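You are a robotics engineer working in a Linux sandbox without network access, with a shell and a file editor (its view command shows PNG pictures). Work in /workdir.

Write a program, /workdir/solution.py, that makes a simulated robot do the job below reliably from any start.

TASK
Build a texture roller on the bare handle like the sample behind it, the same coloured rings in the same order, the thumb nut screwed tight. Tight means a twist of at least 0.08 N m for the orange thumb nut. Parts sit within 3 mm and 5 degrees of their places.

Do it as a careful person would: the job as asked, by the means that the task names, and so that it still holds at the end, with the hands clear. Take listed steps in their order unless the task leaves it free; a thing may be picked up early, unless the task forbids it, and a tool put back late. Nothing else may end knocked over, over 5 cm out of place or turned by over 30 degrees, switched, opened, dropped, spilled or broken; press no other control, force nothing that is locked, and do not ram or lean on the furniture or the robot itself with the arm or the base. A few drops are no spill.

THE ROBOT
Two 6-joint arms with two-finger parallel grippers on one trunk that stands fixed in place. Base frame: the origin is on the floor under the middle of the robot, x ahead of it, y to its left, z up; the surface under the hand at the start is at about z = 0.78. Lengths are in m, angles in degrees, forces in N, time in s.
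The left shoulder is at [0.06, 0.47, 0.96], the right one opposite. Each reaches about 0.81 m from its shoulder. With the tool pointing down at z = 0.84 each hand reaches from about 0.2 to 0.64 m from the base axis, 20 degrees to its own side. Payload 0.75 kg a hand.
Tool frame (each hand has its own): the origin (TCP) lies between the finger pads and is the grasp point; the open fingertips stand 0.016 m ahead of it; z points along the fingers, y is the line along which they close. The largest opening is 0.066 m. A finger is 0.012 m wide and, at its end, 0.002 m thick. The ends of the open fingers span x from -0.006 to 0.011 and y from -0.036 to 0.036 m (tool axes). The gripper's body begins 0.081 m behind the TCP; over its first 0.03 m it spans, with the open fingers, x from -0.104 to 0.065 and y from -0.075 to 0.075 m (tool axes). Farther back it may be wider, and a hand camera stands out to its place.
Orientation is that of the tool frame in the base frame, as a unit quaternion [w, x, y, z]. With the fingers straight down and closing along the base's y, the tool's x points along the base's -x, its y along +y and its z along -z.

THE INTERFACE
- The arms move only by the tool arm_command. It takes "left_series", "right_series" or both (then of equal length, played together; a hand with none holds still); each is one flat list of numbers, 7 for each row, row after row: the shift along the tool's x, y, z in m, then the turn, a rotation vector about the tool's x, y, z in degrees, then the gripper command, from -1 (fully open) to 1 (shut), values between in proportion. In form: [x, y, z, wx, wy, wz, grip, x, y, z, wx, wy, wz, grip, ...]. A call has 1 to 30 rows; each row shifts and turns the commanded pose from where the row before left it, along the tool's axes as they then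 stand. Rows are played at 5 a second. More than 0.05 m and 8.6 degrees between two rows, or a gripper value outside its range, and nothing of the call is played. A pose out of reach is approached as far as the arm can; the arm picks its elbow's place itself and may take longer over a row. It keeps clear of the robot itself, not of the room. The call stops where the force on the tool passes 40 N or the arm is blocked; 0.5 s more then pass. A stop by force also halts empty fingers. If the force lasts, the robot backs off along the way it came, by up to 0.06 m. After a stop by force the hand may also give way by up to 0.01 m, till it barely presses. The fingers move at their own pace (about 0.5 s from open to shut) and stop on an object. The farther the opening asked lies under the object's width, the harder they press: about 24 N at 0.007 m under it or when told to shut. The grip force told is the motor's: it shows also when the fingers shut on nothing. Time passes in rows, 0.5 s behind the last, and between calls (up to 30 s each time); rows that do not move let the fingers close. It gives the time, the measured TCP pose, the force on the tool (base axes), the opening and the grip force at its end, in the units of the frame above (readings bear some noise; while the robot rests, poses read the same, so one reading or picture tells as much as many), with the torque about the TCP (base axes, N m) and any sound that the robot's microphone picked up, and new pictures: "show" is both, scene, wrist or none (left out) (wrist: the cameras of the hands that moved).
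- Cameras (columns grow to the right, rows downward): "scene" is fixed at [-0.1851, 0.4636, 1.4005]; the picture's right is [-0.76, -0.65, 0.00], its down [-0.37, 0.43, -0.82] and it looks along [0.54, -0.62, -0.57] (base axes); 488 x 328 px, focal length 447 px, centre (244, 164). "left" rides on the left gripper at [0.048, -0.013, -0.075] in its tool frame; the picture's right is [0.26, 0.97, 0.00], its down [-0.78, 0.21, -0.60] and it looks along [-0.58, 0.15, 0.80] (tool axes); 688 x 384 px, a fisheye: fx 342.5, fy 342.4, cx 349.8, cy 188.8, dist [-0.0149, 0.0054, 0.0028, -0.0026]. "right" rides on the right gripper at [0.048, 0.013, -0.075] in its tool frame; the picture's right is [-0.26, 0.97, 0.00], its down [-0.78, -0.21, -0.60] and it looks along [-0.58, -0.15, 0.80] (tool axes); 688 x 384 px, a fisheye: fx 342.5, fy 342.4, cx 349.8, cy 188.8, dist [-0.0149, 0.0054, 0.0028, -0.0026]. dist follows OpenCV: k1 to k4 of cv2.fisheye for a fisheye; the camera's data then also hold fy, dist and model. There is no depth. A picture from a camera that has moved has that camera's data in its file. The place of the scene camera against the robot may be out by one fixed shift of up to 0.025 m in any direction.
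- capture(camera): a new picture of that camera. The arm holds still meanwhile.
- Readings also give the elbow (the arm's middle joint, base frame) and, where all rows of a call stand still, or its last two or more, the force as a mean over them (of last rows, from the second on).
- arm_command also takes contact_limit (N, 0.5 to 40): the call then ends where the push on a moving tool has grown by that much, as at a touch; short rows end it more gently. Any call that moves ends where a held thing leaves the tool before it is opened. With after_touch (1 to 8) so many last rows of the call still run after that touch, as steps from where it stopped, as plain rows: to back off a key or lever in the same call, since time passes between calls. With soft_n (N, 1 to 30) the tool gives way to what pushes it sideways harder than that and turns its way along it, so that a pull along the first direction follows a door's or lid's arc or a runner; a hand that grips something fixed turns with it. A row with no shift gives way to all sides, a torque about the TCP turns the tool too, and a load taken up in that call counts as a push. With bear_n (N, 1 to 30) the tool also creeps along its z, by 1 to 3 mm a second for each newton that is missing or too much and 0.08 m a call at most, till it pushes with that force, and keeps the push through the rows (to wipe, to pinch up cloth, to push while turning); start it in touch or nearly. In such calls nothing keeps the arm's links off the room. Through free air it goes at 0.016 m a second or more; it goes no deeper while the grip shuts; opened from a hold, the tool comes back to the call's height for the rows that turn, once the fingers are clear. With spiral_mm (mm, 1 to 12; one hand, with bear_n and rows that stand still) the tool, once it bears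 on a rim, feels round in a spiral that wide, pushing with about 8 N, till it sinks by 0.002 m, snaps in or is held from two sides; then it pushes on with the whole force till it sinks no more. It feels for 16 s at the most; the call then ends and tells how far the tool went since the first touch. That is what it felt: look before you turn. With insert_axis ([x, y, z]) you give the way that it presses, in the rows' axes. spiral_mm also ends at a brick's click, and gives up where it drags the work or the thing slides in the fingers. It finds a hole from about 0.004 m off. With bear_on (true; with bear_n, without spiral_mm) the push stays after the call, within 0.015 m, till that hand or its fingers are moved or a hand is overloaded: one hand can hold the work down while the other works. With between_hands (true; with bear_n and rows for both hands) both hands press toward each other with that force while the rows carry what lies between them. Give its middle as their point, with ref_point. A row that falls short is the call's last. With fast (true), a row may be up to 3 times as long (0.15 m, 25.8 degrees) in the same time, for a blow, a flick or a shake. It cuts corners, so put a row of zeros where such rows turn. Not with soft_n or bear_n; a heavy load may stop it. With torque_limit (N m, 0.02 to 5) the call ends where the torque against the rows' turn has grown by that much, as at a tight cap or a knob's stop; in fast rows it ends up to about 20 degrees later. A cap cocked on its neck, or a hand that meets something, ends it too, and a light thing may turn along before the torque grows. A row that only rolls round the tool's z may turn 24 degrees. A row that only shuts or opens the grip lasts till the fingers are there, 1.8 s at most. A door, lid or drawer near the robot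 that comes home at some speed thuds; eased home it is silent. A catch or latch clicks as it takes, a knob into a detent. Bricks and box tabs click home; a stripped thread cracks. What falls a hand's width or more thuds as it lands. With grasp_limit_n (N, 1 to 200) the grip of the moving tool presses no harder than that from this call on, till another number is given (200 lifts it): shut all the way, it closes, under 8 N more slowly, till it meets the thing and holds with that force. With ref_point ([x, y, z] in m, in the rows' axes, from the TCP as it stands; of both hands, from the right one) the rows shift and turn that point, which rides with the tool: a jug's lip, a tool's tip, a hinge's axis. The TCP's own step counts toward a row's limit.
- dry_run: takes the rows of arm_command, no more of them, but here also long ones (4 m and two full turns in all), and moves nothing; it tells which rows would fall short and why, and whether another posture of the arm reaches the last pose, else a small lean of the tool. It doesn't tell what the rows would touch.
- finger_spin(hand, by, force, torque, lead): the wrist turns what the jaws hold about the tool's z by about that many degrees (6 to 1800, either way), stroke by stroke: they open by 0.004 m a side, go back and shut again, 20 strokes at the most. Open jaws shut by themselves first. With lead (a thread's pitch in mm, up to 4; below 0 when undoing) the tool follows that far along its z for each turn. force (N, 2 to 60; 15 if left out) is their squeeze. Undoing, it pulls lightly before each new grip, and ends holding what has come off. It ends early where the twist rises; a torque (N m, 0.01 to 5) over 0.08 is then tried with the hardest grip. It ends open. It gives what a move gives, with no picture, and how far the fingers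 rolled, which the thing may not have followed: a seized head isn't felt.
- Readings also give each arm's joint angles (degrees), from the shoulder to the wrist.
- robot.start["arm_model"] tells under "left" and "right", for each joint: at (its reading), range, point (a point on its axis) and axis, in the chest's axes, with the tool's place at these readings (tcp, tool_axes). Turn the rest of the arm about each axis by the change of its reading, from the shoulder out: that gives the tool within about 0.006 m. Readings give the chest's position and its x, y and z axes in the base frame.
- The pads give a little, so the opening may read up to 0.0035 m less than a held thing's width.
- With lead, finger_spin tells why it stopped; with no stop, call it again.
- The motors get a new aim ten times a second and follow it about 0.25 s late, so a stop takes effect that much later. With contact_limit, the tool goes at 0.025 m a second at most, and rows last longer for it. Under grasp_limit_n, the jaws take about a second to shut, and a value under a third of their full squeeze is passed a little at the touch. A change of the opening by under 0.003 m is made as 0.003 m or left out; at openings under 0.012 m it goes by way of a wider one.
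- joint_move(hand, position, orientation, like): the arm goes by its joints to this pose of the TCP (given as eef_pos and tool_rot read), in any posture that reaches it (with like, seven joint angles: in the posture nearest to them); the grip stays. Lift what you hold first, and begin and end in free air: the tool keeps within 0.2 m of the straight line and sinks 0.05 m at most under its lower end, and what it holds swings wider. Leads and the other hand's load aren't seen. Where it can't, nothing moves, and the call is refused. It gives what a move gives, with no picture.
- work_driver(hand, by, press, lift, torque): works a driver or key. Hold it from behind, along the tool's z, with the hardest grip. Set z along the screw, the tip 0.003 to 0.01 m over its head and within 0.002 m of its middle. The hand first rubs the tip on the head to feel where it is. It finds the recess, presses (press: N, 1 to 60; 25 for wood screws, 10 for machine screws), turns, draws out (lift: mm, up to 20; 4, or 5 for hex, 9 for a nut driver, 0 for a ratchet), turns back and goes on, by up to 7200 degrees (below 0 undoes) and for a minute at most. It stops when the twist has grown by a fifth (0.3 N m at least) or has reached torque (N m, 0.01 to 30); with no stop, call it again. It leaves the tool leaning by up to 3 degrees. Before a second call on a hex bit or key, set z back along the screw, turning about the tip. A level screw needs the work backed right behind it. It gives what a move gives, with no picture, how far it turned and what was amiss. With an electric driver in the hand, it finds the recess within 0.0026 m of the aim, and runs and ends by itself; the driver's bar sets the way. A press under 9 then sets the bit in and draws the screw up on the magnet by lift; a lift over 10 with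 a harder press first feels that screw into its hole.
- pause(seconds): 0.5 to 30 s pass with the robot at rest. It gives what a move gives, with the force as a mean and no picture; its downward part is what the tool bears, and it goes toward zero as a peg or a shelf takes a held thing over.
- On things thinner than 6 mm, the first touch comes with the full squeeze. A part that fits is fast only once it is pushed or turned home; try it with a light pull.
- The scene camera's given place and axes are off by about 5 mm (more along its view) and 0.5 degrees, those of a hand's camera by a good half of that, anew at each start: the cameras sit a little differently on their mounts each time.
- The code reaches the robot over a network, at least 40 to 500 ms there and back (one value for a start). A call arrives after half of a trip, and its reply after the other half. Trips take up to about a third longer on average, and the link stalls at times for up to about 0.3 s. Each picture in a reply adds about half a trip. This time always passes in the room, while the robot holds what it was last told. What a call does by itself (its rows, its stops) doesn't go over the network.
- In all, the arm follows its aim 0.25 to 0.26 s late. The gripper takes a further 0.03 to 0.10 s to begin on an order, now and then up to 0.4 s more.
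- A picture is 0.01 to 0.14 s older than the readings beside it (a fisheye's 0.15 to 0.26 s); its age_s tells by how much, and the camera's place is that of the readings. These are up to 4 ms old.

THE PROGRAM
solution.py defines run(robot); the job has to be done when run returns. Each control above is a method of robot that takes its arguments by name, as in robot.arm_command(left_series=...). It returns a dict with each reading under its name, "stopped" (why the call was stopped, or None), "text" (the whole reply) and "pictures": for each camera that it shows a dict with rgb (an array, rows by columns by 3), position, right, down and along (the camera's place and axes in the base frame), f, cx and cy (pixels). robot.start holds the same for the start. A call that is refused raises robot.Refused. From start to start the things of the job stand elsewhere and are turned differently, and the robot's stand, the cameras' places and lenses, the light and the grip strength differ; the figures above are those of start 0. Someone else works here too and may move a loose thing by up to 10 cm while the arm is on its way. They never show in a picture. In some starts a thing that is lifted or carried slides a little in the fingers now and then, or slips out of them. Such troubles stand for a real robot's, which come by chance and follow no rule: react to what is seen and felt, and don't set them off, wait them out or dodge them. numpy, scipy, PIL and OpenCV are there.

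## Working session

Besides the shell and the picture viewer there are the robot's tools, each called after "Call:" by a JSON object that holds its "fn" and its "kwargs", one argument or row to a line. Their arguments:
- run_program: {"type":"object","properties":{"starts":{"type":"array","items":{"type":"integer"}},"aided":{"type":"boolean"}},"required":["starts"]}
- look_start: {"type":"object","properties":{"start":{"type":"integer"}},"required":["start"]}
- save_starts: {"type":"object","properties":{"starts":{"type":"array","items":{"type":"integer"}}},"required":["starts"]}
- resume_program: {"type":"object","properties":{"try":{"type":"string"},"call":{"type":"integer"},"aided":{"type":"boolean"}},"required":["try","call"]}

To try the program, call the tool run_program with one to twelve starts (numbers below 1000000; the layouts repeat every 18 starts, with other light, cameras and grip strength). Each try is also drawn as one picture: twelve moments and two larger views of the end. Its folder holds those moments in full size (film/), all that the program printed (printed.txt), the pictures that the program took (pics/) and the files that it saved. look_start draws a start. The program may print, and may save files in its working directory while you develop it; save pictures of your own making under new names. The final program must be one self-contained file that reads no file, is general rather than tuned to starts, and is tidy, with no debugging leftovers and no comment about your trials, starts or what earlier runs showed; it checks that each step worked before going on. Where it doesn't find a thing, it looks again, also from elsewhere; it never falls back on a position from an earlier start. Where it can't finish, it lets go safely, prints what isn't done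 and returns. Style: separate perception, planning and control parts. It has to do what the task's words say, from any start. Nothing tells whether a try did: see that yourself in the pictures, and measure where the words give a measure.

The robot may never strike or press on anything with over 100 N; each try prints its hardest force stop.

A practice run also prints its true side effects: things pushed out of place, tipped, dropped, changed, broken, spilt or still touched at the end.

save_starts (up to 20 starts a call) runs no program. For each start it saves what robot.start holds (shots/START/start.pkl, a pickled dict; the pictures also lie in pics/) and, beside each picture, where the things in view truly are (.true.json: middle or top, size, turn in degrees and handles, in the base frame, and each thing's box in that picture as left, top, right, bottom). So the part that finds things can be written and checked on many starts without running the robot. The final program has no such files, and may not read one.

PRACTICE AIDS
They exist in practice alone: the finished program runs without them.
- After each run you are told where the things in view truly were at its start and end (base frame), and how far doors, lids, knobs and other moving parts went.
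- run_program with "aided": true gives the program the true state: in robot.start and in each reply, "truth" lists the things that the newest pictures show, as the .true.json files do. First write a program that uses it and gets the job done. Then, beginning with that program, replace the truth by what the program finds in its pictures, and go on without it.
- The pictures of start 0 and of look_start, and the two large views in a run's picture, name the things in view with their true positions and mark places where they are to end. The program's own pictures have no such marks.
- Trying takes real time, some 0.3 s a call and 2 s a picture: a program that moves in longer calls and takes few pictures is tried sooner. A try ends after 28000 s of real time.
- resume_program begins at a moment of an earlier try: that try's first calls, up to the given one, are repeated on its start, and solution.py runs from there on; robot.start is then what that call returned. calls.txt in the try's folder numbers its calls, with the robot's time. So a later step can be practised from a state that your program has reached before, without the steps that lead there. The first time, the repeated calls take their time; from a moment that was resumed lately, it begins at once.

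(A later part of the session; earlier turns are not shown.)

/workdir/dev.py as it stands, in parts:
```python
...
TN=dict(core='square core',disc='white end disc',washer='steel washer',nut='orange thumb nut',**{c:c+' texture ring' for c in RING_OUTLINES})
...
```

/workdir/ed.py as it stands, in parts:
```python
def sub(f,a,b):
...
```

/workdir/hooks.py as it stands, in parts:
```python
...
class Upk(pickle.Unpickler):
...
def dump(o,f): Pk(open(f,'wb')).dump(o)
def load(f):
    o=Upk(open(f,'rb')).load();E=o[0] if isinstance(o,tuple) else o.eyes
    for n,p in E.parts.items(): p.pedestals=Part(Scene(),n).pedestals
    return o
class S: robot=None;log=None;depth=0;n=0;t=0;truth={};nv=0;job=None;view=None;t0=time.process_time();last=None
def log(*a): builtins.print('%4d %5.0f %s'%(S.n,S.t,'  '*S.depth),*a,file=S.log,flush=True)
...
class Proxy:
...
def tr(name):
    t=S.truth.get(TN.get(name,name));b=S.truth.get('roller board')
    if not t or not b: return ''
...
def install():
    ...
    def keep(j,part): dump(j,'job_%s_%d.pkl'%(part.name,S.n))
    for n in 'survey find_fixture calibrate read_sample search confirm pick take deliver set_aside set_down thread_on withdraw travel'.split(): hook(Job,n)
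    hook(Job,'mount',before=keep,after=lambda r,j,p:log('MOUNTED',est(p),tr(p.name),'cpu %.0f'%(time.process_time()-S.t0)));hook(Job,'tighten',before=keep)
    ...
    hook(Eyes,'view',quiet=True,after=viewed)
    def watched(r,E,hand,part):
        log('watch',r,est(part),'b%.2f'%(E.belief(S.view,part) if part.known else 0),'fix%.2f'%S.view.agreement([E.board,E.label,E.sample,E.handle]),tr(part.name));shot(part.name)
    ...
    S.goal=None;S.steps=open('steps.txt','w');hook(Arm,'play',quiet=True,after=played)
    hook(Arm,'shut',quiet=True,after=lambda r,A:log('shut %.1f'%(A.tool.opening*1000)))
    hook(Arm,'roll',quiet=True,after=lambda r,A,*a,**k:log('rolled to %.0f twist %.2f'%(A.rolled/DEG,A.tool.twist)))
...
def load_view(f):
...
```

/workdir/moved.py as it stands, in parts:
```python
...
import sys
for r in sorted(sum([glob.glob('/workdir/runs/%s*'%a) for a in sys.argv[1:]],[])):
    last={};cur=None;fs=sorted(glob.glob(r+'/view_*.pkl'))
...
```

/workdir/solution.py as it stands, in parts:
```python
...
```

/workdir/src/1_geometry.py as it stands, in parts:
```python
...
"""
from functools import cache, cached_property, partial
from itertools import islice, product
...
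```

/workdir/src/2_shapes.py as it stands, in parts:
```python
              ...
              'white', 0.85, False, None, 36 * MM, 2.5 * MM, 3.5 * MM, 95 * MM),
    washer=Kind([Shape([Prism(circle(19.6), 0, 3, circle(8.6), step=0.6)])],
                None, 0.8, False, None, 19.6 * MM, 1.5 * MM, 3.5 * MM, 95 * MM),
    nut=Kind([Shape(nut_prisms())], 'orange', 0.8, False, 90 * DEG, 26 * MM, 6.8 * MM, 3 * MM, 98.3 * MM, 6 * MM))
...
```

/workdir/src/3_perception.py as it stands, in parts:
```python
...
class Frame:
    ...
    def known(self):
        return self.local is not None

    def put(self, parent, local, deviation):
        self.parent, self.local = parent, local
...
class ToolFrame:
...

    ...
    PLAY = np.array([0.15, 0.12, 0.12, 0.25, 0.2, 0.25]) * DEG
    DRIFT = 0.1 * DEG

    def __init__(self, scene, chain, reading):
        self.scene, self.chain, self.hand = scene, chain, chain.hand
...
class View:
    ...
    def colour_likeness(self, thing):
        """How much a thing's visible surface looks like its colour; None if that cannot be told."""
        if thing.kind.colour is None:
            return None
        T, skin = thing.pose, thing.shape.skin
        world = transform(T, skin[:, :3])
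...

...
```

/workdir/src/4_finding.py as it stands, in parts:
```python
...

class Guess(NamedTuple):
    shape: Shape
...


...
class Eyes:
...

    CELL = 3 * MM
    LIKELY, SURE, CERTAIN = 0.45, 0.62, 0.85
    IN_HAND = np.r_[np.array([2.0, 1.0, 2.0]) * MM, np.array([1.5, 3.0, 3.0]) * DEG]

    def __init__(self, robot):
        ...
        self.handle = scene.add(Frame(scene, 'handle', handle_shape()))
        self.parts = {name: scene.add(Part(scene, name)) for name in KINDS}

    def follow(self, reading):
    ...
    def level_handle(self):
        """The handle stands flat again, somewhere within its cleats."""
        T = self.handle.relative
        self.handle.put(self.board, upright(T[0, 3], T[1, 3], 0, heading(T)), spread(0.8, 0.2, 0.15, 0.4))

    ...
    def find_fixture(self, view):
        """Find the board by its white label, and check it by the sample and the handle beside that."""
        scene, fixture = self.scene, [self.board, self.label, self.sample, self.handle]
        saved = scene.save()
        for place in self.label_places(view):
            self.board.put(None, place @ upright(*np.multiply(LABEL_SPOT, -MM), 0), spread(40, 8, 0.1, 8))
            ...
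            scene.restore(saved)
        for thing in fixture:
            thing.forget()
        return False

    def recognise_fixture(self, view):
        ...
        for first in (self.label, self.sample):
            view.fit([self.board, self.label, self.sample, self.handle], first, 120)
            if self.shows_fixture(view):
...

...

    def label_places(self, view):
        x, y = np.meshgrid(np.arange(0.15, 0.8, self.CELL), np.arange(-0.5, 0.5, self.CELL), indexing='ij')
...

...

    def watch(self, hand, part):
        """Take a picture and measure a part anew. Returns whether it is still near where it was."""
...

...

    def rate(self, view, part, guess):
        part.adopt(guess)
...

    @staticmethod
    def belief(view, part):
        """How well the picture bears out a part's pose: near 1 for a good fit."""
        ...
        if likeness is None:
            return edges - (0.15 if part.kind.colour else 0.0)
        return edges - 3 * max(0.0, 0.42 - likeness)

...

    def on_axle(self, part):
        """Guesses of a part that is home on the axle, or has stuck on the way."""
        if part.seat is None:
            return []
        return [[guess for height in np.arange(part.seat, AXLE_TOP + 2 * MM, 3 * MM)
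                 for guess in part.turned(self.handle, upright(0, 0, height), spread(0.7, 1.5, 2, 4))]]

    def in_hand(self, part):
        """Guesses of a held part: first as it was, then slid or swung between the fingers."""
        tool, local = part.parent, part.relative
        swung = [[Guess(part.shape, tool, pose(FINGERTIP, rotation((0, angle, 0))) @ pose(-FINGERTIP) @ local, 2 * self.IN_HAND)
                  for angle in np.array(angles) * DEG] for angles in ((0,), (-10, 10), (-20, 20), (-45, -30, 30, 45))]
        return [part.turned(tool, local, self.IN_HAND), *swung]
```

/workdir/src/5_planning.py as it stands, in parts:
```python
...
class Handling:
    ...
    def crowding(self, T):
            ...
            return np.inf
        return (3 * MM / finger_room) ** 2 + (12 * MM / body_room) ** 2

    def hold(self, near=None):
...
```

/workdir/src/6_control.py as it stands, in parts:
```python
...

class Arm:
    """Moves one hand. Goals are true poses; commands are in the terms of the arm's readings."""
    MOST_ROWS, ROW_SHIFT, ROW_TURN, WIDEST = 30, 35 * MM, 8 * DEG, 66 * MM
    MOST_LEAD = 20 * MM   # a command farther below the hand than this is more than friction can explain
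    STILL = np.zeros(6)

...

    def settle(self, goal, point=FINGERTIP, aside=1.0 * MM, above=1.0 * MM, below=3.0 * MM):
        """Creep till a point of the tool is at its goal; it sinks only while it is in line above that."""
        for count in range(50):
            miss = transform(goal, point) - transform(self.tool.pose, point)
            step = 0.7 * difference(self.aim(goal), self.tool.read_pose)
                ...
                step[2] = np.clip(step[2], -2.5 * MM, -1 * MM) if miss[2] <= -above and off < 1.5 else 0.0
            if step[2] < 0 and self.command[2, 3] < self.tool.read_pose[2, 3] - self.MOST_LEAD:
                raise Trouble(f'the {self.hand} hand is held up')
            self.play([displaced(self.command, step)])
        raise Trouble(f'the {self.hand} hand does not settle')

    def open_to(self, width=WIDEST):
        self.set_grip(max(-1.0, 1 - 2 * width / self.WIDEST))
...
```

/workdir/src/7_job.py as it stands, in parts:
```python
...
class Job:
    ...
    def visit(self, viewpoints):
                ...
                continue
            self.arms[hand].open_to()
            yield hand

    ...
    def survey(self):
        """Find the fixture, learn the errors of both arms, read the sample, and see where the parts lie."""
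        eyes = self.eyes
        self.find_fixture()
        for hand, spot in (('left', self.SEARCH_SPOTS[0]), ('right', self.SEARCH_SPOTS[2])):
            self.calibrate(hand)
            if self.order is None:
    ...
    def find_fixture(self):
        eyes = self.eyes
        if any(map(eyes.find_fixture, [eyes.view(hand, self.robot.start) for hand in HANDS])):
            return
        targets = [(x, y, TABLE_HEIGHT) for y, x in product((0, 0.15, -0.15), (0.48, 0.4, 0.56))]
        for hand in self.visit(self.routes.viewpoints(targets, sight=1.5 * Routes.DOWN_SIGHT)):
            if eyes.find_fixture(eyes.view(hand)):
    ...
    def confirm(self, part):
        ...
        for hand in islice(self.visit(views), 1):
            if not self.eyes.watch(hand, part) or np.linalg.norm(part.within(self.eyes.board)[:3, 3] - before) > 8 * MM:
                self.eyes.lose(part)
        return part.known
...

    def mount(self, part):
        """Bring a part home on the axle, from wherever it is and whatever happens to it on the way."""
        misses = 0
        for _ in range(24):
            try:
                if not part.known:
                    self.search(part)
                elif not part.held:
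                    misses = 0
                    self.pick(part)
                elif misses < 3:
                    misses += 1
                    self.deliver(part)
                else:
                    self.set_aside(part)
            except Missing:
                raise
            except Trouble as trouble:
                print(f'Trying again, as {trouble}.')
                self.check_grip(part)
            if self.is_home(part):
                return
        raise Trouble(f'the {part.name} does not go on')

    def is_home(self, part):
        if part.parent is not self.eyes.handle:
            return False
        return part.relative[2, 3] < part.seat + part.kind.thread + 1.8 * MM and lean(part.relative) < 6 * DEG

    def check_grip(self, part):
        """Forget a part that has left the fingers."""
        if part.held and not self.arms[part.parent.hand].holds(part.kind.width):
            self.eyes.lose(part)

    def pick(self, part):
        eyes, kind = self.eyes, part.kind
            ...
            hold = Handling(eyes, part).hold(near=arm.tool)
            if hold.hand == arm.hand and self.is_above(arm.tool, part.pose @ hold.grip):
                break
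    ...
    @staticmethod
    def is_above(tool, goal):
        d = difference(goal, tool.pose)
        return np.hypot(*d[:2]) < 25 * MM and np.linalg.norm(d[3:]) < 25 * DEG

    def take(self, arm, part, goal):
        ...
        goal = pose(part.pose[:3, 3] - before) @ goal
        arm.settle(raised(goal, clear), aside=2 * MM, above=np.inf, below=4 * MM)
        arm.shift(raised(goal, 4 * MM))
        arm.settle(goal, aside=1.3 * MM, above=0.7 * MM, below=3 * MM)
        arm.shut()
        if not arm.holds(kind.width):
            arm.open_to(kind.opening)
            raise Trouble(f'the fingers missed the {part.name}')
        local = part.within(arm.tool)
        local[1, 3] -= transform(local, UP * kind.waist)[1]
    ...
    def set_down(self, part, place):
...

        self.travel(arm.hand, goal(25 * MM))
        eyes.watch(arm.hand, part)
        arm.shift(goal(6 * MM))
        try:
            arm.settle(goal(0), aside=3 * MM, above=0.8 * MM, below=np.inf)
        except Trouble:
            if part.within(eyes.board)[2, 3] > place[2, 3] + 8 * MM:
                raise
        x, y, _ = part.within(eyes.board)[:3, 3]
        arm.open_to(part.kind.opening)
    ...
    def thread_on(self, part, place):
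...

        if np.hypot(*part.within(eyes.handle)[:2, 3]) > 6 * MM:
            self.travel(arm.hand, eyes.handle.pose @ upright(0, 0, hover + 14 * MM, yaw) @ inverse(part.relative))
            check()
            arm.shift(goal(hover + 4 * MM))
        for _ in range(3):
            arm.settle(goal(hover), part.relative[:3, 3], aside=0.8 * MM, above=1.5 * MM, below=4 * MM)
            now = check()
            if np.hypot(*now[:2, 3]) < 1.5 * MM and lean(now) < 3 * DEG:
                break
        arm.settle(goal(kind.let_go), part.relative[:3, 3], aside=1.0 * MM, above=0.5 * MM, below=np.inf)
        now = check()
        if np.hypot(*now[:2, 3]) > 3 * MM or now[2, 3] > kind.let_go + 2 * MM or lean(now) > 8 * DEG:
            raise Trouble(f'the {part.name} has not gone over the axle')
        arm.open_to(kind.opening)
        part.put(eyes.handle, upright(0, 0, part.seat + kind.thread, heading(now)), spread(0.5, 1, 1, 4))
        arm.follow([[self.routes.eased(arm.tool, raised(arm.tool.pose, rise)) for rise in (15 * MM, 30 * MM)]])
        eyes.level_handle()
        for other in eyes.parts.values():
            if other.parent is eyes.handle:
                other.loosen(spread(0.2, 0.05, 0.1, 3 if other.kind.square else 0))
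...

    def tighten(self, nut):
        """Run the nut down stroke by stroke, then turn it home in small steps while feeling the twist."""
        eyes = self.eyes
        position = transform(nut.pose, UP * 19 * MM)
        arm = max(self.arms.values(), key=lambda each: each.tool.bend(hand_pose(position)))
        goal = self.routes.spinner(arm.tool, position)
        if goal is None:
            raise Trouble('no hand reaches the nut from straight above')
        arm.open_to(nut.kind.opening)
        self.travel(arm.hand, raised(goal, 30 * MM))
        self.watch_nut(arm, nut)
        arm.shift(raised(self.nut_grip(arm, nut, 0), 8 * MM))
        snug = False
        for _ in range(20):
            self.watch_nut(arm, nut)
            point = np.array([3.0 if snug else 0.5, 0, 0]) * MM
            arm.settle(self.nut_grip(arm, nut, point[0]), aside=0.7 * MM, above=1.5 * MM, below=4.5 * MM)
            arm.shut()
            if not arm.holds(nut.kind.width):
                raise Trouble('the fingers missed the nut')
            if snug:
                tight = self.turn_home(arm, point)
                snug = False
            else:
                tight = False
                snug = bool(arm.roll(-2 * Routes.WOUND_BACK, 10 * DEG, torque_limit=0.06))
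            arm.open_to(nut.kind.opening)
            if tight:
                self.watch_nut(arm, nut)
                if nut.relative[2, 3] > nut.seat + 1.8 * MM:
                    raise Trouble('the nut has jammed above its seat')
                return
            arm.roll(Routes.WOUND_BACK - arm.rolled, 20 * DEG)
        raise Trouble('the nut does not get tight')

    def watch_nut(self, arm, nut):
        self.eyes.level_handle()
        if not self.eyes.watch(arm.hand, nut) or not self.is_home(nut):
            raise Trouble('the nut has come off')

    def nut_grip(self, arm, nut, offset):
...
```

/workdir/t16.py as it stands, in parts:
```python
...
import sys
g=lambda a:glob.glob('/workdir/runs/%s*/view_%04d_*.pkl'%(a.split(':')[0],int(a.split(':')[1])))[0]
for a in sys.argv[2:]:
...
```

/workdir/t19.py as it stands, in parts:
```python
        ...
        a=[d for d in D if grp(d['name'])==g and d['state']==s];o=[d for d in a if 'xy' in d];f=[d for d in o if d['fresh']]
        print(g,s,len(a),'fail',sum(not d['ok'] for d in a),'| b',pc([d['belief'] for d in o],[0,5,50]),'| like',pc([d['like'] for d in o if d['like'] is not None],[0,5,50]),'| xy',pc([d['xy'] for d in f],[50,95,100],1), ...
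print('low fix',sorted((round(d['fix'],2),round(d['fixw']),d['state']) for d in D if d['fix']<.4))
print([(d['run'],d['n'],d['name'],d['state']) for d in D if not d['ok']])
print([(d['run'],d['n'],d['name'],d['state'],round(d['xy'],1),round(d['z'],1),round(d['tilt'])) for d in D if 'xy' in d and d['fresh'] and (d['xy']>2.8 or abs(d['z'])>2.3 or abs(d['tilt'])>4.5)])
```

View /workdir/v/m.jpg

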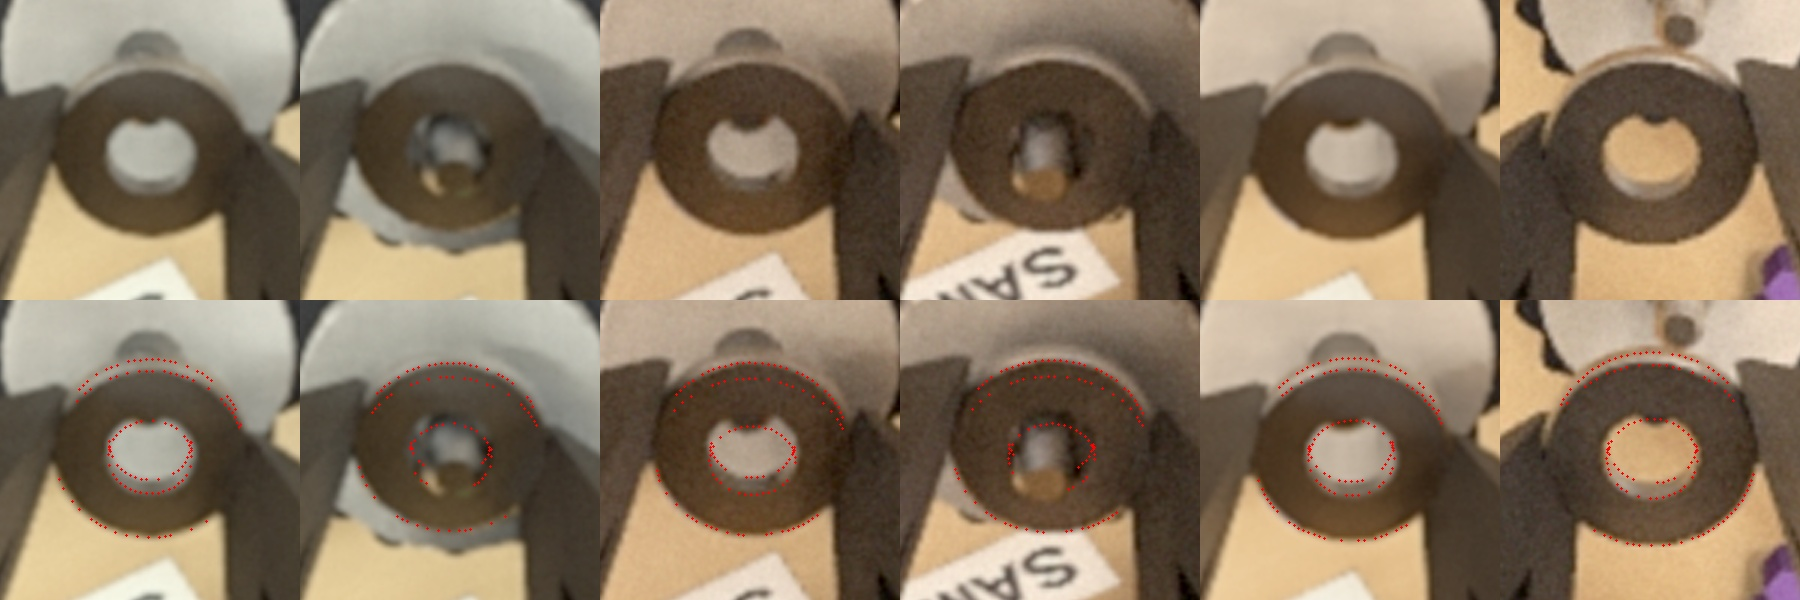

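```bash
cd /workdir && cat ed.py && rm -rf src_v1 && cp -r src src_v1 && python - <<'E'
from ed import sub
# ---- shapes
sub(2,"""    washer=Kind([Shape([Prism(circle(19.6), 0, 3, circle(8.6), step=0.6)])],
""","""    washer=Kind([Shape([Prism(circle(19.6), 0, 3, circle(8.6), step=0.6, weight=0.15, rim=False),
                        Prism(circle(19.4), 0, 3, circle(8.6), step=0.6, weight=1.6, walls=False)])],
""")
# ---- perception
sub(3,"""        return self.local is not None

""","""        return self.local is not None and (self.parent is None or self.parent.known)

""")
sub(3,"""    DRIFT = 0.1 * DEG
""","""    DRIFT = 0.1 * DEG
    known = True
""")
sub(3,"""        if thing.kind.colour is None:
            return None
        T, skin""","""        if thing.kind.colour is None or thing.held:
            return None
        T, skin""")
# ---- finding
sub(4,"""class Guess(NamedTuple):""","""class Shifted(Trouble):
    \"\"\"The board does not show where it should.\"\"\"


class Guess(NamedTuple):""")
sub(4,"""    LIKELY, SURE, CERTAIN = 0.45, 0.62, 0.85
    IN_HAND = np.r_[np.array([2.0, 1.0, 2.0]) * MM, np.array([1.5, 3.0, 3.0]) * DEG]
""","""    LIKELY, SURE = 0.45, 0.62
    IN_HAND = np.r_[np.array([0.8, 0.6, 0.6]) * MM, np.array([1.0, 1.5, 3.0]) * DEG]
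    SLID = np.r_[np.array([4.0, 1.0, 4.0]) * MM, np.array([3.0, 6.0, 6.0]) * DEG]
""")
sub(4,"""        self.parts = {name: scene.add(Part(scene, name)) for name in KINDS}
""","""        self.fixture = [self.board, self.label, self.sample, self.handle]
        self.parts = {name: scene.add(Part(scene, name)) for name in KINDS}
        self.snags = []   # places where a finger has met something unseen
""")
sub(4,"""        \"\"\"The handle stands flat again, somewhere within its cleats.\"\"\"
        T = self.handle.relative
""","""        \"\"\"After a touch the board may have crept, and the handle stands flat again within its cleats.\"\"\"
        T = self.handle.relative
        self.board.loosen(spread(0.4, 0, 0, 0.08))
""")
sub(4,"""        scene, fixture = self.scene, [self.board, self.label, self.sample, self.handle]
        saved = scene.save()
        for place""","""        scene, fixture = self.scene, self.fixture
        saved, former = scene.save(), [(thing.parent, thing.local) for thing in fixture]
        self.board.forget()
        for place""")
sub(4,"""        for thing in fixture:
            thing.forget()
        return False
""","""        for thing, place in zip(fixture, former):
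            thing.parent, thing.local = place
        return False
""")
sub(4,"view.fit([self.board, self.label, self.sample, self.handle], first, 120)","view.fit(self.fixture, first, 120)")
sub(4,"""    def label_places(self, view):""","""    def misses_fixture(self, view):
        \"\"\"Whether much of the fixture should be in the picture, and is not.\"\"\"
        expected = sum(outline.weights.sum() for outline in view.outlines(self.fixture))
        return expected > 80 and view.agreement(self.fixture) < 0.25

    def label_places(self, view):""")
s=open('src/4_finding.py').read()
a=s.index("    def watch(self, hand, part):");b=s.index("    def rate(self")
s=s[:a]+'''    def watch(self, hand, part, least=LIKELY):
        """Take a picture and measure a part anew. Returns whether it is still near where it was."""
        view = self.look(hand, without=part)
        if self.misses_fixture(view):
            raise Shifted('the board is not where it was')
        parent, local = part.parent, part.relative
        if part.held:
            former = Guess(part.shape, parent, local, self.IN_HAND)
            seen = self.choose(view, part, self.in_hand(part), least, 0.2)
            if not seen:
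                part.adopt(former)
            return seen
        if parent is self.handle:
            return self.choose(view, part, self.on_axle(part), least, 0.1)
        if lean(local) < 8 * DEG:
            nearby = self.standing(part, local[:3, 3], 3, heading(local))
        else:
            nearby = [Guess(part.shape, parent, local, spread(3, 1, 2, 4))]
        seen = self.choose(view, part, [nearby], least)
        if seen:
            self.take_stock(view)
        return seen

    def choose(self, view, part, groups, least, margin=0.03):
        """Fit the most promising guesses of each group, and keep the best that the picture bears out.

        A later group has to beat an earlier one by the margin, a share of that one's belief.
        """
        scene, best = self.scene, None
        self.lose(part)
        saved = scene.save()
        for guesses in groups:
            ratings = [self.rate(view, part, guess) for guess in guesses]
            least = best[0] * (1 + margin) if best else least
            for index in np.argsort(ratings)[::-1][:2]:
                if ratings[index] > -0.12:
                    part.adopt(guesses[index])
                    view.fit([part])
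                    belief = self.belief(view, part)
                    if belief > least and not self.overlaps(part):
                        best, least = (belief, guesses[index], scene.save()), belief + 0.02
                    scene.restore(saved)
        part.forget()
        if best:
            part.adopt(best[1])
            scene.restore(best[2])
        return part.known

'''+s[b:]
a=s.index("    def on_axle(self, part):")
s=s[:a]+'''    def on_axle(self, part):
        """Guesses of a part on the axle: first home, then stuck on the way."""
        if part.seat is None:
            return []
        home = part.seat + part.kind.thread + 1 * MM
        kinds = [(np.arange(part.seat, home, 3 * MM), spread(0.7, 1.5 if part.kind.thread else 0.4, 1.5, 4)),
                 (np.arange(home + 2 * MM, AXLE_TOP + 2 * MM, 3 * MM), spread(0.7, 1.5, 3, 4))]
        return [[guess for height in heights for guess in part.turned(self.handle, upright(0, 0, height), deviation)]
                for heights, deviation in kinds]

    def in_hand(self, part):
        """Guesses of a held part: first as it was, then slid or swung between the fingers."""
        tool, local = part.parent, part.relative
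        swung = [[Guess(part.shape, tool, pose(FINGERTIP, rotation((0, angle, 0))) @ pose(-FINGERTIP) @ local, self.SLID)
                  for angle in np.array(angles) * DEG] for angles in ((0, -10, 10), (-45, -30, -20, 20, 30, 45))]
        return [part.turned(tool, local, self.IN_HAND), *swung]
'''
open('src/4_finding.py','w').write(s)
sub(4,"return edges - (0.15 if part.kind.colour else 0.0)","return edges - (0.15 if part.kind.colour and not part.held else 0.0)")
# ---- planning
sub(5,"""        return (3 * MM / finger_room) ** 2 + (12 * MM / body_room) ** 2
""","""        snagged = sum(np.linalg.norm(fingers - snag, axis=1).min() < 12 * MM for snag in self.eyes.snags)
        return (3 * MM / finger_room) ** 2 + (12 * MM / body_room) ** 2 + 2 * snagged
""")
sub(5,"""    @staticmethod
    def plumb_line""","""    def rise(self, tool, height):
        \"\"\"One leg straight up.\"\"\"
        return [[self.eased(tool, T) for T in self.plumb_line(tool.pose, raised(tool.pose, height))]]

    @staticmethod
    def plumb_line""")
# ---- control
sub(6,"""class Arm:""","""class HeldUp(Trouble):
    \"\"\"Something is in the way of a hand.\"\"\"


class Arm:""")
sub(6,"""    MOST_LEAD = 20 * MM   # a command farther below the hand than this is more than friction can explain
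""","""    SAG = 3 * MM          # about how far a free hand hangs below its command
    MOST_LEAD = 16 * MM   # a command farther below or beside the hand is more than friction can explain
""")
sub(6,"""aside=1.0 * MM, above=1.0 * MM, below=3.0 * MM):
        \"\"\"Creep till a point of the tool is at its goal; it sinks only while it is in line above that.\"\"\"
        for count in range(50):
""","""aside=1.0 * MM, above=1.0 * MM, below=3.0 * MM, slack=3.0 * MM):
        \"\"\"Creep till a point of the tool is at its goal; it sinks only while it is in line above that.

        It has also arrived if it comes to rest on something, no more than `slack` too high.
        \"\"\"
        for count in range(60):
""")
sub(6,"""            if step[2] < 0 and self.command[2, 3] < self.tool.read_pose[2, 3] - self.MOST_LEAD:
                raise Trouble(f'the {self.hand} hand is held up')
""","""            lead = (self.command - self.tool.read_pose)[:3, 3]
            if max(-lead[2], np.hypot(*lead[:2])) > self.MOST_LEAD:
                self.play([self.tool.read_pose])
                if off < 1.5 and -slack < miss[2] < below:
                    return
                raise HeldUp(f'the {self.hand} hand is held up')
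""")
sub(6,"""    def open_to(self""","""    def bear_down(self, depth):
        \"\"\"Put the command so far below the hand, which presses the harder for it.\"\"\"
        self.play([raised(self.command, (self.tool.read_pose - self.command)[2, 3] - depth)])

    def open_to(self""")
E
python - <<'E'
from ed import sub
sub(7,"""            self.arms[hand].open_to()
            yield hand""","""            if not any(part.parent is self.eyes.tools[hand] for part in self.eyes.parts.values()):
                self.arms[hand].open_to()
            yield hand""")
sub(7,"""        eyes = self.eyes
        self.find_fixture()
""","""        eyes = self.eyes
        if not any(map(eyes.find_fixture, [eyes.view(hand, self.robot.start) for hand in HANDS])):
            self.find_fixture()
""")
sub(7,"""        if any(map(eyes.find_fixture, [eyes.view(hand, self.robot.start) for hand in HANDS])):
            return
        targets = [(x, y, TABLE_HEIGHT) for y, x in product((0, 0.15, -0.15), (0.48, 0.4, 0.56))]
""","""        targets = [transform(eyes.label.pose, eyes.label.shape.middle)] if eyes.board.known else []
        targets += [(x, y, TABLE_HEIGHT) for y, x in product((0, 0.15, -0.15), (0.48, 0.4, 0.56))]
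""")
sub(7,"""            if not self.eyes.watch(hand, part) or np.linalg.norm(part.within(self.eyes.board)[:3, 3] - before) > 8 * MM:
""","""            seen = self.eyes.watch(hand, part, Eyes.SURE)
            if not seen or np.linalg.norm(part.within(self.eyes.board)[:3, 3] - before) > 8 * MM:
""")
s=open('src/7_job.py').read()
a=s.index("    def mount(self, part):");b=s.index("    def is_home")
s=s[:a]+'''    def mount(self, part):
        """Bring a part home on the axle, from wherever it is and whatever happens to it on the way."""
        deliveries = 0
        for _ in range(24):
            if self.is_home(part):
                return
            with self.surviving():
                self.check_grip(part)
                if not part.known:
                    self.search(part)
                elif not part.held:
                    deliveries = 0
                    self.pick(part)
                else:
                    deliveries += 1
                    if deliveries > 1:
                        self.lift_and_look(part)
                    (self.deliver if deliveries <= 3 else self.set_aside)(part)
        raise Trouble(f'the {part.name} does not go on')

    @contextmanager
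    def surviving(self):
        """A step that may go wrong without ending the job."""
        try:
            yield
        except Missing:
            raise
        except Trouble as trouble:
            print(f'Trying again, as {trouble}.')
            if isinstance(trouble, Shifted):
                self.find_fixture()

'''+s[b:]
open('src/7_job.py','w').write(s)
sub(1,"from functools import","from contextlib import contextmanager\nfrom functools import")
sub(7,"""    def pick(self, part):""","""    def lift_and_look(self, part):
        tool = part.parent
        lowest = transform(part.within(self.eyes.board), part.shape.points)[:, 2].min()
        self.arms[tool.hand].follow(self.routes.rise(tool, max(AXLE_TOP + 20 * MM - lowest, 0.0)))
        self.eyes.watch(tool.hand, part)

    def pick(self, part):""")
sub(7,"""        arm.settle(raised(goal, clear), aside=2 * MM, above=np.inf, below=4 * MM)
        arm.shift(raised(goal, 4 * MM))
        arm.settle(goal, aside=1.3 * MM, above=0.7 * MM, below=3 * MM)
""","""        try:
            arm.settle(raised(goal, clear), aside=2 * MM, above=np.inf, below=4 * MM)
            arm.shift(raised(goal, 4 * MM))
            arm.settle(goal, aside=1.3 * MM, above=0.7 * MM, below=3 * MM, slack=2 * MM)
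        except HeldUp:
            eyes.snags += [transform(arm.tool.pose, finger_points(FINGERTIP, side, kind.opening)) for side in (-1, 1)]
            raise
""")
sub(7,"""        self.travel(arm.hand, goal(25 * MM))
        eyes.watch(arm.hand, part)
        arm.shift(goal(6 * MM))
        try:
            arm.settle(goal(0), aside=3 * MM, above=0.8 * MM, below=np.inf)
        except Trouble:
            if part.within(eyes.board)[2, 3] > place[2, 3] + 8 * MM:
                raise
""","""        self.travel(arm.hand, goal(25 * MM))
        eyes.watch(arm.hand, part)
        if not self.is_above(arm.tool, goal(0), 12 * DEG):
            raise Trouble(f'the {part.name} has swung in the fingers')
        arm.settle(goal(15 * MM), aside=3 * MM, above=np.inf, below=6 * MM)
        arm.shift(goal(6 * MM))
        arm.settle(goal(0), aside=3 * MM, above=0.8 * MM, below=np.inf, slack=8 * MM)
""")
sub(7,"""    def is_above(tool, goal):
        d = difference(goal, tool.pose)
        return np.hypot(*d[:2]) < 25 * MM and np.linalg.norm(d[3:]) < 25 * DEG
""","""    def is_above(tool, goal, most_turn):
        d = difference(goal, tool.pose)
        return np.hypot(*d[:2]) < 25 * MM and np.linalg.norm(d[3:]) < most_turn
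""")
sub(7,"self.is_above(arm.tool, part.pose @ hold.grip):","self.is_above(arm.tool, part.pose @ hold.grip, 25 * DEG):")
s=open('src/7_job.py').read()
a=s.index("        if np.hypot(*part.within(eyes.handle)[:2, 3]) > 6 * MM:");b=s.index("        eyes.level_handle()\n        for other")
s=s[:a]+'''        self.travel(arm.hand, eyes.handle.pose @ upright(0, 0, hover + 14 * MM, yaw) @ inverse(part.relative))
        if lean(check()) > 20 * DEG:
            raise Trouble(f'the {part.name} has swung in the fingers')
        arm.shift(goal(hover + 4 * MM))
        for _ in range(3):
            arm.settle(goal(hover), part.relative[:3, 3], aside=0.8 * MM, above=1.5 * MM, below=4 * MM)
            now = check()
            if np.hypot(*now[:2, 3]) < 1.5 * MM and lean(now) < 3 * DEG:
                break
        arm.settle(goal(kind.let_go), part.relative[:3, 3], aside=1.0 * MM, above=0.5 * MM, below=np.inf)
        eyes.watch(arm.hand, part)
        now = part.within(eyes.handle)
        if np.hypot(*now[:2, 3]) > 3 * MM or now[2, 3] > kind.let_go + 3 * MM or lean(now) > 10 * DEG:
            raise Trouble(f'the {part.name} has not gone over the axle')
        arm.open_to(kind.opening)
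        part.put(eyes.handle, upright(0, 0, part.seat + kind.thread, heading(now)), spread(0.5, 1, 1, 4))
        arm.follow(self.routes.rise(arm.tool, 30 * MM))
'''+s[b:]
a=s.index("    def tighten(self, nut):");b=s.index("    def watch_nut")
s=s[:a]+'''    def tighten(self, nut):
        for _ in range(4):
            self.mount(nut)
            with self.surviving():
                self.screw_down(nut)
                return
        raise Trouble('the nut does not get tight')

    def screw_down(self, nut):
        """Run the nut down stroke by stroke, then turn it home in small steps while feeling the twist."""
        position = transform(nut.pose, UP * 19 * MM)
        arm = max(self.arms.values(), key=lambda each: each.tool.bend(hand_pose(position)))
        goal = self.routes.spinner(arm.tool, position)
        if goal is None:
            raise Trouble('no hand reaches the nut from straight above')
        arm.open_to(nut.kind.opening)
        self.travel(arm.hand, raised(goal, 30 * MM))
        self.watch_nut(arm, nut)
        arm.shift(raised(self.nut_grip(arm, nut, 0), 8 * MM))
        snug = False
        for _ in range(20):
            self.watch_nut(arm, nut)
            point = np.array([3.0 if snug else 0.5, 0, 0]) * MM
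            with self.gripping(arm, nut, point):
                if not snug:
                    snug = bool(arm.roll(-2 * Routes.WOUND_BACK, 10 * DEG, torque_limit=0.06))
                elif self.turn_home(arm, point):
                    break
                else:
                    snug = False
            arm.roll(Routes.WOUND_BACK - arm.rolled, 20 * DEG)
        else:
            raise Trouble('the nut does not get tight')
        self.watch_nut(arm, nut)
        if nut.relative[2, 3] > nut.seat + 2.5 * MM:
            raise Trouble('the nut has jammed above its seat')

    @contextmanager
    def gripping(self, arm, nut, point):
        """Hold the nut at a point of the tool, bearing down so that the loose handle stays in its cleats."""
        arm.settle(self.nut_grip(arm, nut, point[0]), aside=0.7 * MM, above=1.5 * MM, below=4.5 * MM)
        try:
            arm.shut()
            if not arm.holds(nut.kind.width):
                raise Trouble('the fingers missed the nut')
            arm.bear_down(5 * MM)
            yield
            arm.bear_down(-Arm.SAG)
        finally:
            arm.open_to(nut.kind.opening)

'''+s[b:]
open('src/7_job.py','w').write(s)
sub('hooks.py',"def watched(r,E,hand,part):","def watched(r,E,hand,part,*a):")
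sub('hooks.py',"set_down thread_on withdraw travel'","set_down thread_on withdraw travel lift_and_look screw_down'")
sub('hooks.py',"    for n,p in E.parts.items(): p.pedestals","    E.fixture=[E.board,E.label,E.sample,E.handle];E.snags=getattr(E,'snags',[])\n    for n,p in E.parts.items(): p.pedestals")
sub('hooks.py',"    hook(Arm,'shut',","    hook(Arm,'bear_down',quiet=True,before=lambda A,d:log('bear %.0f at'%(d*1000),(transform(inverse(S.job.eyes.handle.pose),A.tool.pose[:3,3])*1000).round(1),'lag',((A.command-A.tool.read_pose)[:3,3]*1000).round(1)))\n    hook(Arm,'shut',")
E
cat > t18.py <<'E'
"""replay all watches offline; record belief parts and errors. held parts start from the pose at the grip"""
from hooks import *
import sys,re,os
out=[];only=os.environ.get('ONLY','');slide=float(os.environ.get('SLIDE',0));swing=float(os.environ.get('SWING',0));rng=np.random.default_rng(1)
for r in sorted(sum([glob.glob('/workdir/runs/%s*'%a) for a in sys.argv[2:]],[])):
    carry=None
    for l in open(r+'/log.txt'):
        if ' shut ' in l: carry=None
        m=re.match(r'\s*(\d+)\s+\d+\s+watch (\w+) (\w+)(\S*)',l)
        if not m or not re.search(only,m[3]+m[4]): continue
        n,name=int(m[1]),m[3];E,h,v=load_view(glob.glob(r+'/view_%04d_*.pkl'%n)[0]);p=E.parts[name]
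        if not p.known: continue
        state='held' if p.held else 'axle' if p.parent is E.handle else 'board'
        if p.held:
            local=p.relative if carry is None else carry;carry=local
            a=rng.uniform(0,6.3)
            p.put(p.parent,pose(FINGERTIP+np.array([np.cos(a),0,np.sin(a)])*slide*MM,rotation((0,rng.choice([-1,1])*swing*DEG,0)))@pose(-FINGERTIP)@local,E.IN_HAND)
        try: ok=E.watch(h,p)
        except Shifted: print('shifted',r[-11:],n);continue
        if p.held and not(slide or swing): carry=p.relative
        t=S.truth.get(TN.get(name,name));b=S.truth['roller board']
        d=dict(run=r[-11:],n=n,name=name,state=state,ok=ok,fresh=bool(t and t['n']==n))
        fx=v.outlines(E.fixture);d['fixw']=sum(o.weights.sum() for o in fx);d['fix']=v.agreement(E.fixture)
        if p.known and t:
            T=p.within(E.board);o=v.outlines([p])
            d.update(xy=np.hypot(*(transform(T,p.shape.middle)[:2]-(np.array(t['centre'])-b['centre'])[:2]))*1000,z=(transform(T,p.shape.middle)[2]-(t['centre'][2]-.789))*1000,tilt=np.arccos(T[2,2])/DEG-t['tilt'],belief=E.belief(v,p),like=v.colour_likeness(p),agree=o[0].agreement() if o else 0,w=o[0].weights.sum() if o else 0)
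        out.append(d)
pickle.dump(out,open(sys.argv[1],'wb'))
E
sed -i "s/^        print(g,s,len(a)/        if a: print(g,s,len(a)/; s/^print('low fix'.*//; s/round(d\['xy'\],1),round(d\['z'\],1)/'%.1f %.1f'%(d['xy'],d['z'])/" t19.py
cat > bench <<'E'
#!/bin/bash
export OMP_NUM_THREADS=1; cd /workdir
(python t18.py /tmp/w1.pkl 020 022_start4 022_start6 &  python t18.py /tmp/w2.pkl 022_start5; wait) 2>&1 | tail -12; python t19.py /tmp/w1.pkl /tmp/w2.pkl
E
chmod +x bench; ONLY='washer|core|disc' ./bench
```

```text
def sub(f,a,b):
    import glob
    f=glob.glob(f'/workdir/src/{f}_*.py')[0] if isinstance(f,int) else f
    s=open(f).read();assert s.count(a)==1,(f,a[:80],s.count(a));open(f,'w').write(s.replace(a,b))
shifted 022_start60 316
shifted 022_start60 318
shifted 022_start60 320
shifted 022_start60 331
shifted 022_start60 335
shifted 022_start60 337
shifted 022_start60 347
shifted 022_start60 350
shifted 022_start60 359
shifted 022_start60 362
shifted 022_start60 382
shifted 022_start60 394
core board 48 fail 0 | b 0.52 0.61 0.93 | like 0.30 0.33 0.60 | xy 0.6 1.6 1.8 | z -0.8 -0.6 -0.3 -0.1 0.2 | tilt 0.4 0.6
core held 55 fail 0 | b 0.79 0.81 0.96 | like - | xy 0.5 1.0 1.7 | z -1.5 -0.9 0.4 1.6 2.2 | tilt 0.6 0.8
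core axle 21 fail 1 | b 0.67 0.78 0.92 | like 0.39 0.52 0.65 | xy 0.3 0.6 0.6 | z -0.1 -0.0 0.1 0.2 0.2 | tilt 0.3 0.7
disc board 40 fail 0 | b 0.75 0.79 1.00 | like 0.51 0.62 0.83 | xy 0.6 1.2 1.3 | z -0.4 -0.2 0.2 0.6 0.7 | tilt 0.5 0.6
disc held 55 fail 0 | b 0.73 0.78 0.86 | like - | xy 0.7 1.7 1.9 | z -1.3 -1.2 -0.3 0.6 1.1 | tilt 1.3 1.7
disc axle 16 fail 0 | b 0.82 0.83 0.95 | like 0.51 0.55 0.66 | xy 0.6 1.1 1.2 | z -0.4 -0.4 -0.1 0.2 0.3 | tilt 1.3 1.8
washer board 44 fail 0 | b 0.74 0.83 0.95 | like - | xy 0.5 1.4 1.7 | z -0.4 -0.2 0.3 0.8 1.0 | tilt 0.4 0.4
washer held 57 fail 0 | b 0.56 0.71 0.95 | like - | xy 0.8 1.4 2.7 | z -7.4 -1.3 -0.3 0.7 1.3 | tilt 2.0 43.8
washer axle 15 fail 0 | b 0.70 0.75 0.92 | like - | xy 0.6 1.4 1.4 | z -0.2 -0.2 -0.1 0.0 0.1 | tilt 2.1 2.2
[('022_start53', 50, 'core', 'axle')]
[('020_start50', 298, 'washer', 'held', '2.7 -7.4', 44)]
```

View /workdir/v/m.jpg

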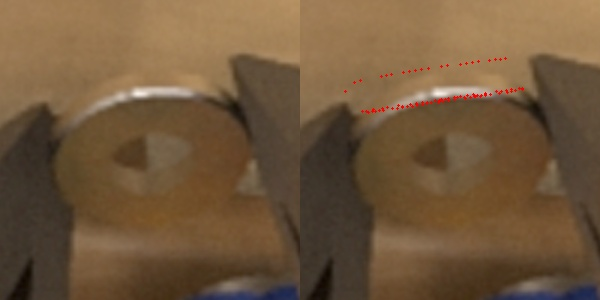

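```bash
cd /workdir && python - <<'E'
from ed import sub
sub(4,"((0, -10, 10), (-45, -30, -20, 20, 30, 45))]","((0, -10, 10), (-30, -20, 20, 30))]")
sub('t18.py',"except Shifted: print('shifted',r[-11:],n);continue","except Shifted: continue")
sub('show.py',"s=150//half","s=max(1,150//half)")
E
export ONLY='(washer|core|disc|nut|blue)\[(left|right)'; SLIDE=3 ./bench | cut -c1-700; SWING=12 ./bench | cut -c1-700
```

```text
core held 55 fail 0 | b 0.53 0.73 0.89 | like - | xy 0.8 1.5 2.0 | z -3.7 -2.2 0.3 2.0 3.0 | tilt 1.6 7.8
ring held 48 fail 0 | b 1.03 1.52 1.61 | like - | xy 0.5 1.2 1.6 | z -1.1 -0.9 0.2 1.4 1.8 | tilt 0.9 2.1
disc held 55 fail 0 | b 0.72 0.76 0.85 | like - | xy 0.8 1.8 2.2 | z -2.7 -1.8 -0.3 1.3 2.0 | tilt 1.8 4.6
washer held 57 fail 0 | b 0.54 0.70 0.91 | like - | xy 1.3 2.6 2.9 | z -3.3 -2.7 -1.1 2.2 2.5 | tilt 2.8 3.1
nut held 53 fail 0 | b 0.76 0.79 0.91 | like - | xy 0.8 1.8 2.7 | z -2.3 -1.6 -0.3 1.7 2.9 | tilt 1.5 2.7
[]
[('020_start38', 311, 'washer', 'held', '2.9 -2.8', 1), ('020_start38', 337, 'washer', 'held', '2.6 -2.9', 2), ('020_start40', 291, 'disc', 'held', '1.6 -0.2', 5), ('020_start41', 28, 'core', 'held', '0.3 2.8', -1), ('020_start41', 327, 'washer', 'held', '1.4 2.3', 1), ('020_start41', 329, 'washer', 'held', '1.0 2.3', -1), ('020_start50', 35, 'core', 'held', '0.8 -2.7', 8), ('020_start50', 314, 'washer', 'held', '1.9 -2.3', 0), ('022_start45', 34, 'core', 'held', '0.8 -2.6', 0), ('022_start45', 248, 'washer', 'held', '1.0 -2.6', 0), ('022_start61', 285, 'washer', 'held', '2.7 -2.7', 2), ('022_start61', 302, 'washer', 'held', '1.4 2.5', 0), ('022_start51', 312, 'washer', 'held', '1.6 -2.4', 1
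core held 55 fail 0 | b 0.60 0.71 0.88 | like - | xy 0.6 1.5 1.9 | z -4.6 -1.7 0.5 2.0 2.6 | tilt 1.9 4.9
ring held 48 fail 0 | b 0.58 1.14 1.61 | like - | xy 0.5 1.2 1.6 | z -1.1 -0.9 0.2 1.4 2.5 | tilt 7.4 11.4
disc held 55 fail 0 | b 0.68 0.73 0.86 | like - | xy 0.7 1.8 2.8 | z -2.4 -1.5 -0.3 1.2 1.5 | tilt 9.6 10.5
washer held 57 fail 0 | b 0.61 0.64 0.93 | like - | xy 0.7 1.5 2.6 | z -2.3 -1.8 0.0 2.0 2.6 | tilt 9.3 34.8
nut held 53 fail 0 | b 0.71 0.77 0.88 | like - | xy 0.6 3.4 5.5 | z -1.8 -1.1 -0.2 4.3 6.4 | tilt 19.3 26.0
[]
[('020_start38', 353, 'nut', 'held', '0.6 0.7', 8), ('020_start40', 289, 'disc', 'held', '1.0 0.6', 6), ('020_start40', 291, 'disc', 'held', '1.2 1.0', 5), ('020_start40', 339, 'washer', 'held', '0.6 -0.3', 8), ('020_start40', 343, 'washer', 'held', '0.5 -0.1', 5), ('020_start40', 357, 'washer', 'held', '0.8 -2.3', 8), ('020_start41', 28, 'core', 'held', '0.4 2.6', -1), ('020_start41', 282, 'disc', 'held', '2.8 -1.2', 1), ('020_start50', 32, 'core', 'held', '0.4 -2.5', 5), ('022_start45', 28, 'core', 'held', '1.9 -4.6', 2), ('022_start45', 34, 'core', 'held', '1.6 -2.5', 2), ('022_start45', 279, 'nut', 'held', '0.6 1.9', 10), ('022_start45', 285, 'nut', 'held', '0.8 3.8', 17), ('022_start45'
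```

```bash
cd /workdir && cat > slid.py <<'E'
from hooks import *
import sys,re
for r in sorted(sum([glob.glob('/workdir/runs/%s*'%a) for a in sys.argv[1:]],[])):
    o=[]
    for l in open(r+'/log.txt'):
        m=re.match(r'\s*(\d+)\s+\d+\s+watch (\w+) (\w+)\[(left|right).*tilt([\d.]+).*inhand\[(.*?)\].*tilt(\d+)',l)
        if not m: continue
        n,name=int(m[1]),m[3];E=Upk(open(glob.glob(r+'/view_%04d_*.pkl'%n)[0],'rb')).load()[0];p=E.parts[name]
        d=np.array(m[6].split(),float)-p.relative[:3,3]*1000;t0=np.arccos(p.within(E.board)[2,2])/DEG
        if np.linalg.norm(d)>2.6 or abs(t0-float(m[7]))>4: o.append('%s@%d%s t%.0f>%s/%s'%(name,n,d.round().astype(int),t0,m[5],m[7]))
    print(r[-11:],*o)
E
OMP_NUM_THREADS=1 python slid.py 020 022
```

```text
020_start38
020_start40
020_start41
020_start50
022_start45 nut@288[0 0 0] t0>2.4/5
022_start51
022_start52 nut@402[-7  0 -5] t0>43.4/51 nut@404[ 2 -1 -7] t44>64.8/50
022_start53
022_start54 blue@100[ 1  0 -1] t0>7.5/7
022_start55
022_start57
022_start59 core@49[-2  0 -2] t0>0.6/0
022_start60 washer@286[1 0 2] t23>3.0/2
022_start61 washer@311[-2  1  2] t0>6.3/2 washer@314[0 0 0] t0>1.8/7 washer@327[0 0 0] t0>0.2/9
022_start62
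022_start65 core@29[ 3  0 -2] t2>1.8/2
```

```bash
cd /workdir; ls; wc -l src/*; cat build.py
```

```text
__pycache__
an1.py
an10.py
an2.py
an3.py
an4.py
an5.py
an6.py
an7.py
an8.py
an9.py
bench
build.py
cols.pkl
crop.py
dev.py
ed.py
exlib.py
final_v1.py
fing.py
hooks.py
kin.py
lg
mont.py
moved.py
pics
plot.py
poses0.pkl
poses1.pkl
poses2.pkl
probe.py
rig.py
runs
shots
show.py
slid.py
solution.py
src
src_old
src_v1
start0
stat1.py
survey.py
t1.py
t10.py
t11.py
t12.py
t13.py
t14.py
t15.py
t16.py
t17.py
t18.py
t19.py
t2.py
t3.py
t4.py
t5.py
t6.py
t7.py
t8.py
t9.py
v
vis0.py
zoom.py
  172 src/1_geometry.py
  267 src/2_shapes.py
  497 src/3_perception.py
  322 src/4_finding.py
  247 src/5_planning.py
  125 src/6_control.py
  387 src/7_job.py
 2017 total
import glob,sys
if sys.argv[1]=='final':
    open('/workdir/solution.py','w').write(''.join(open(f).read() for f in sorted(glob.glob('/workdir/src/[1-9]_*.py'))))
else:
    open('/workdir/solution.py','w').write("import os,sys\nos.environ['OMP_NUM_THREADS']='1'\nsys.path.insert(0,'/workdir')\nimport hooks\ndef run(robot):\n    hooks.main(robot%s)\n"%''.join(','+a for a in sys.argv[2:]))
```

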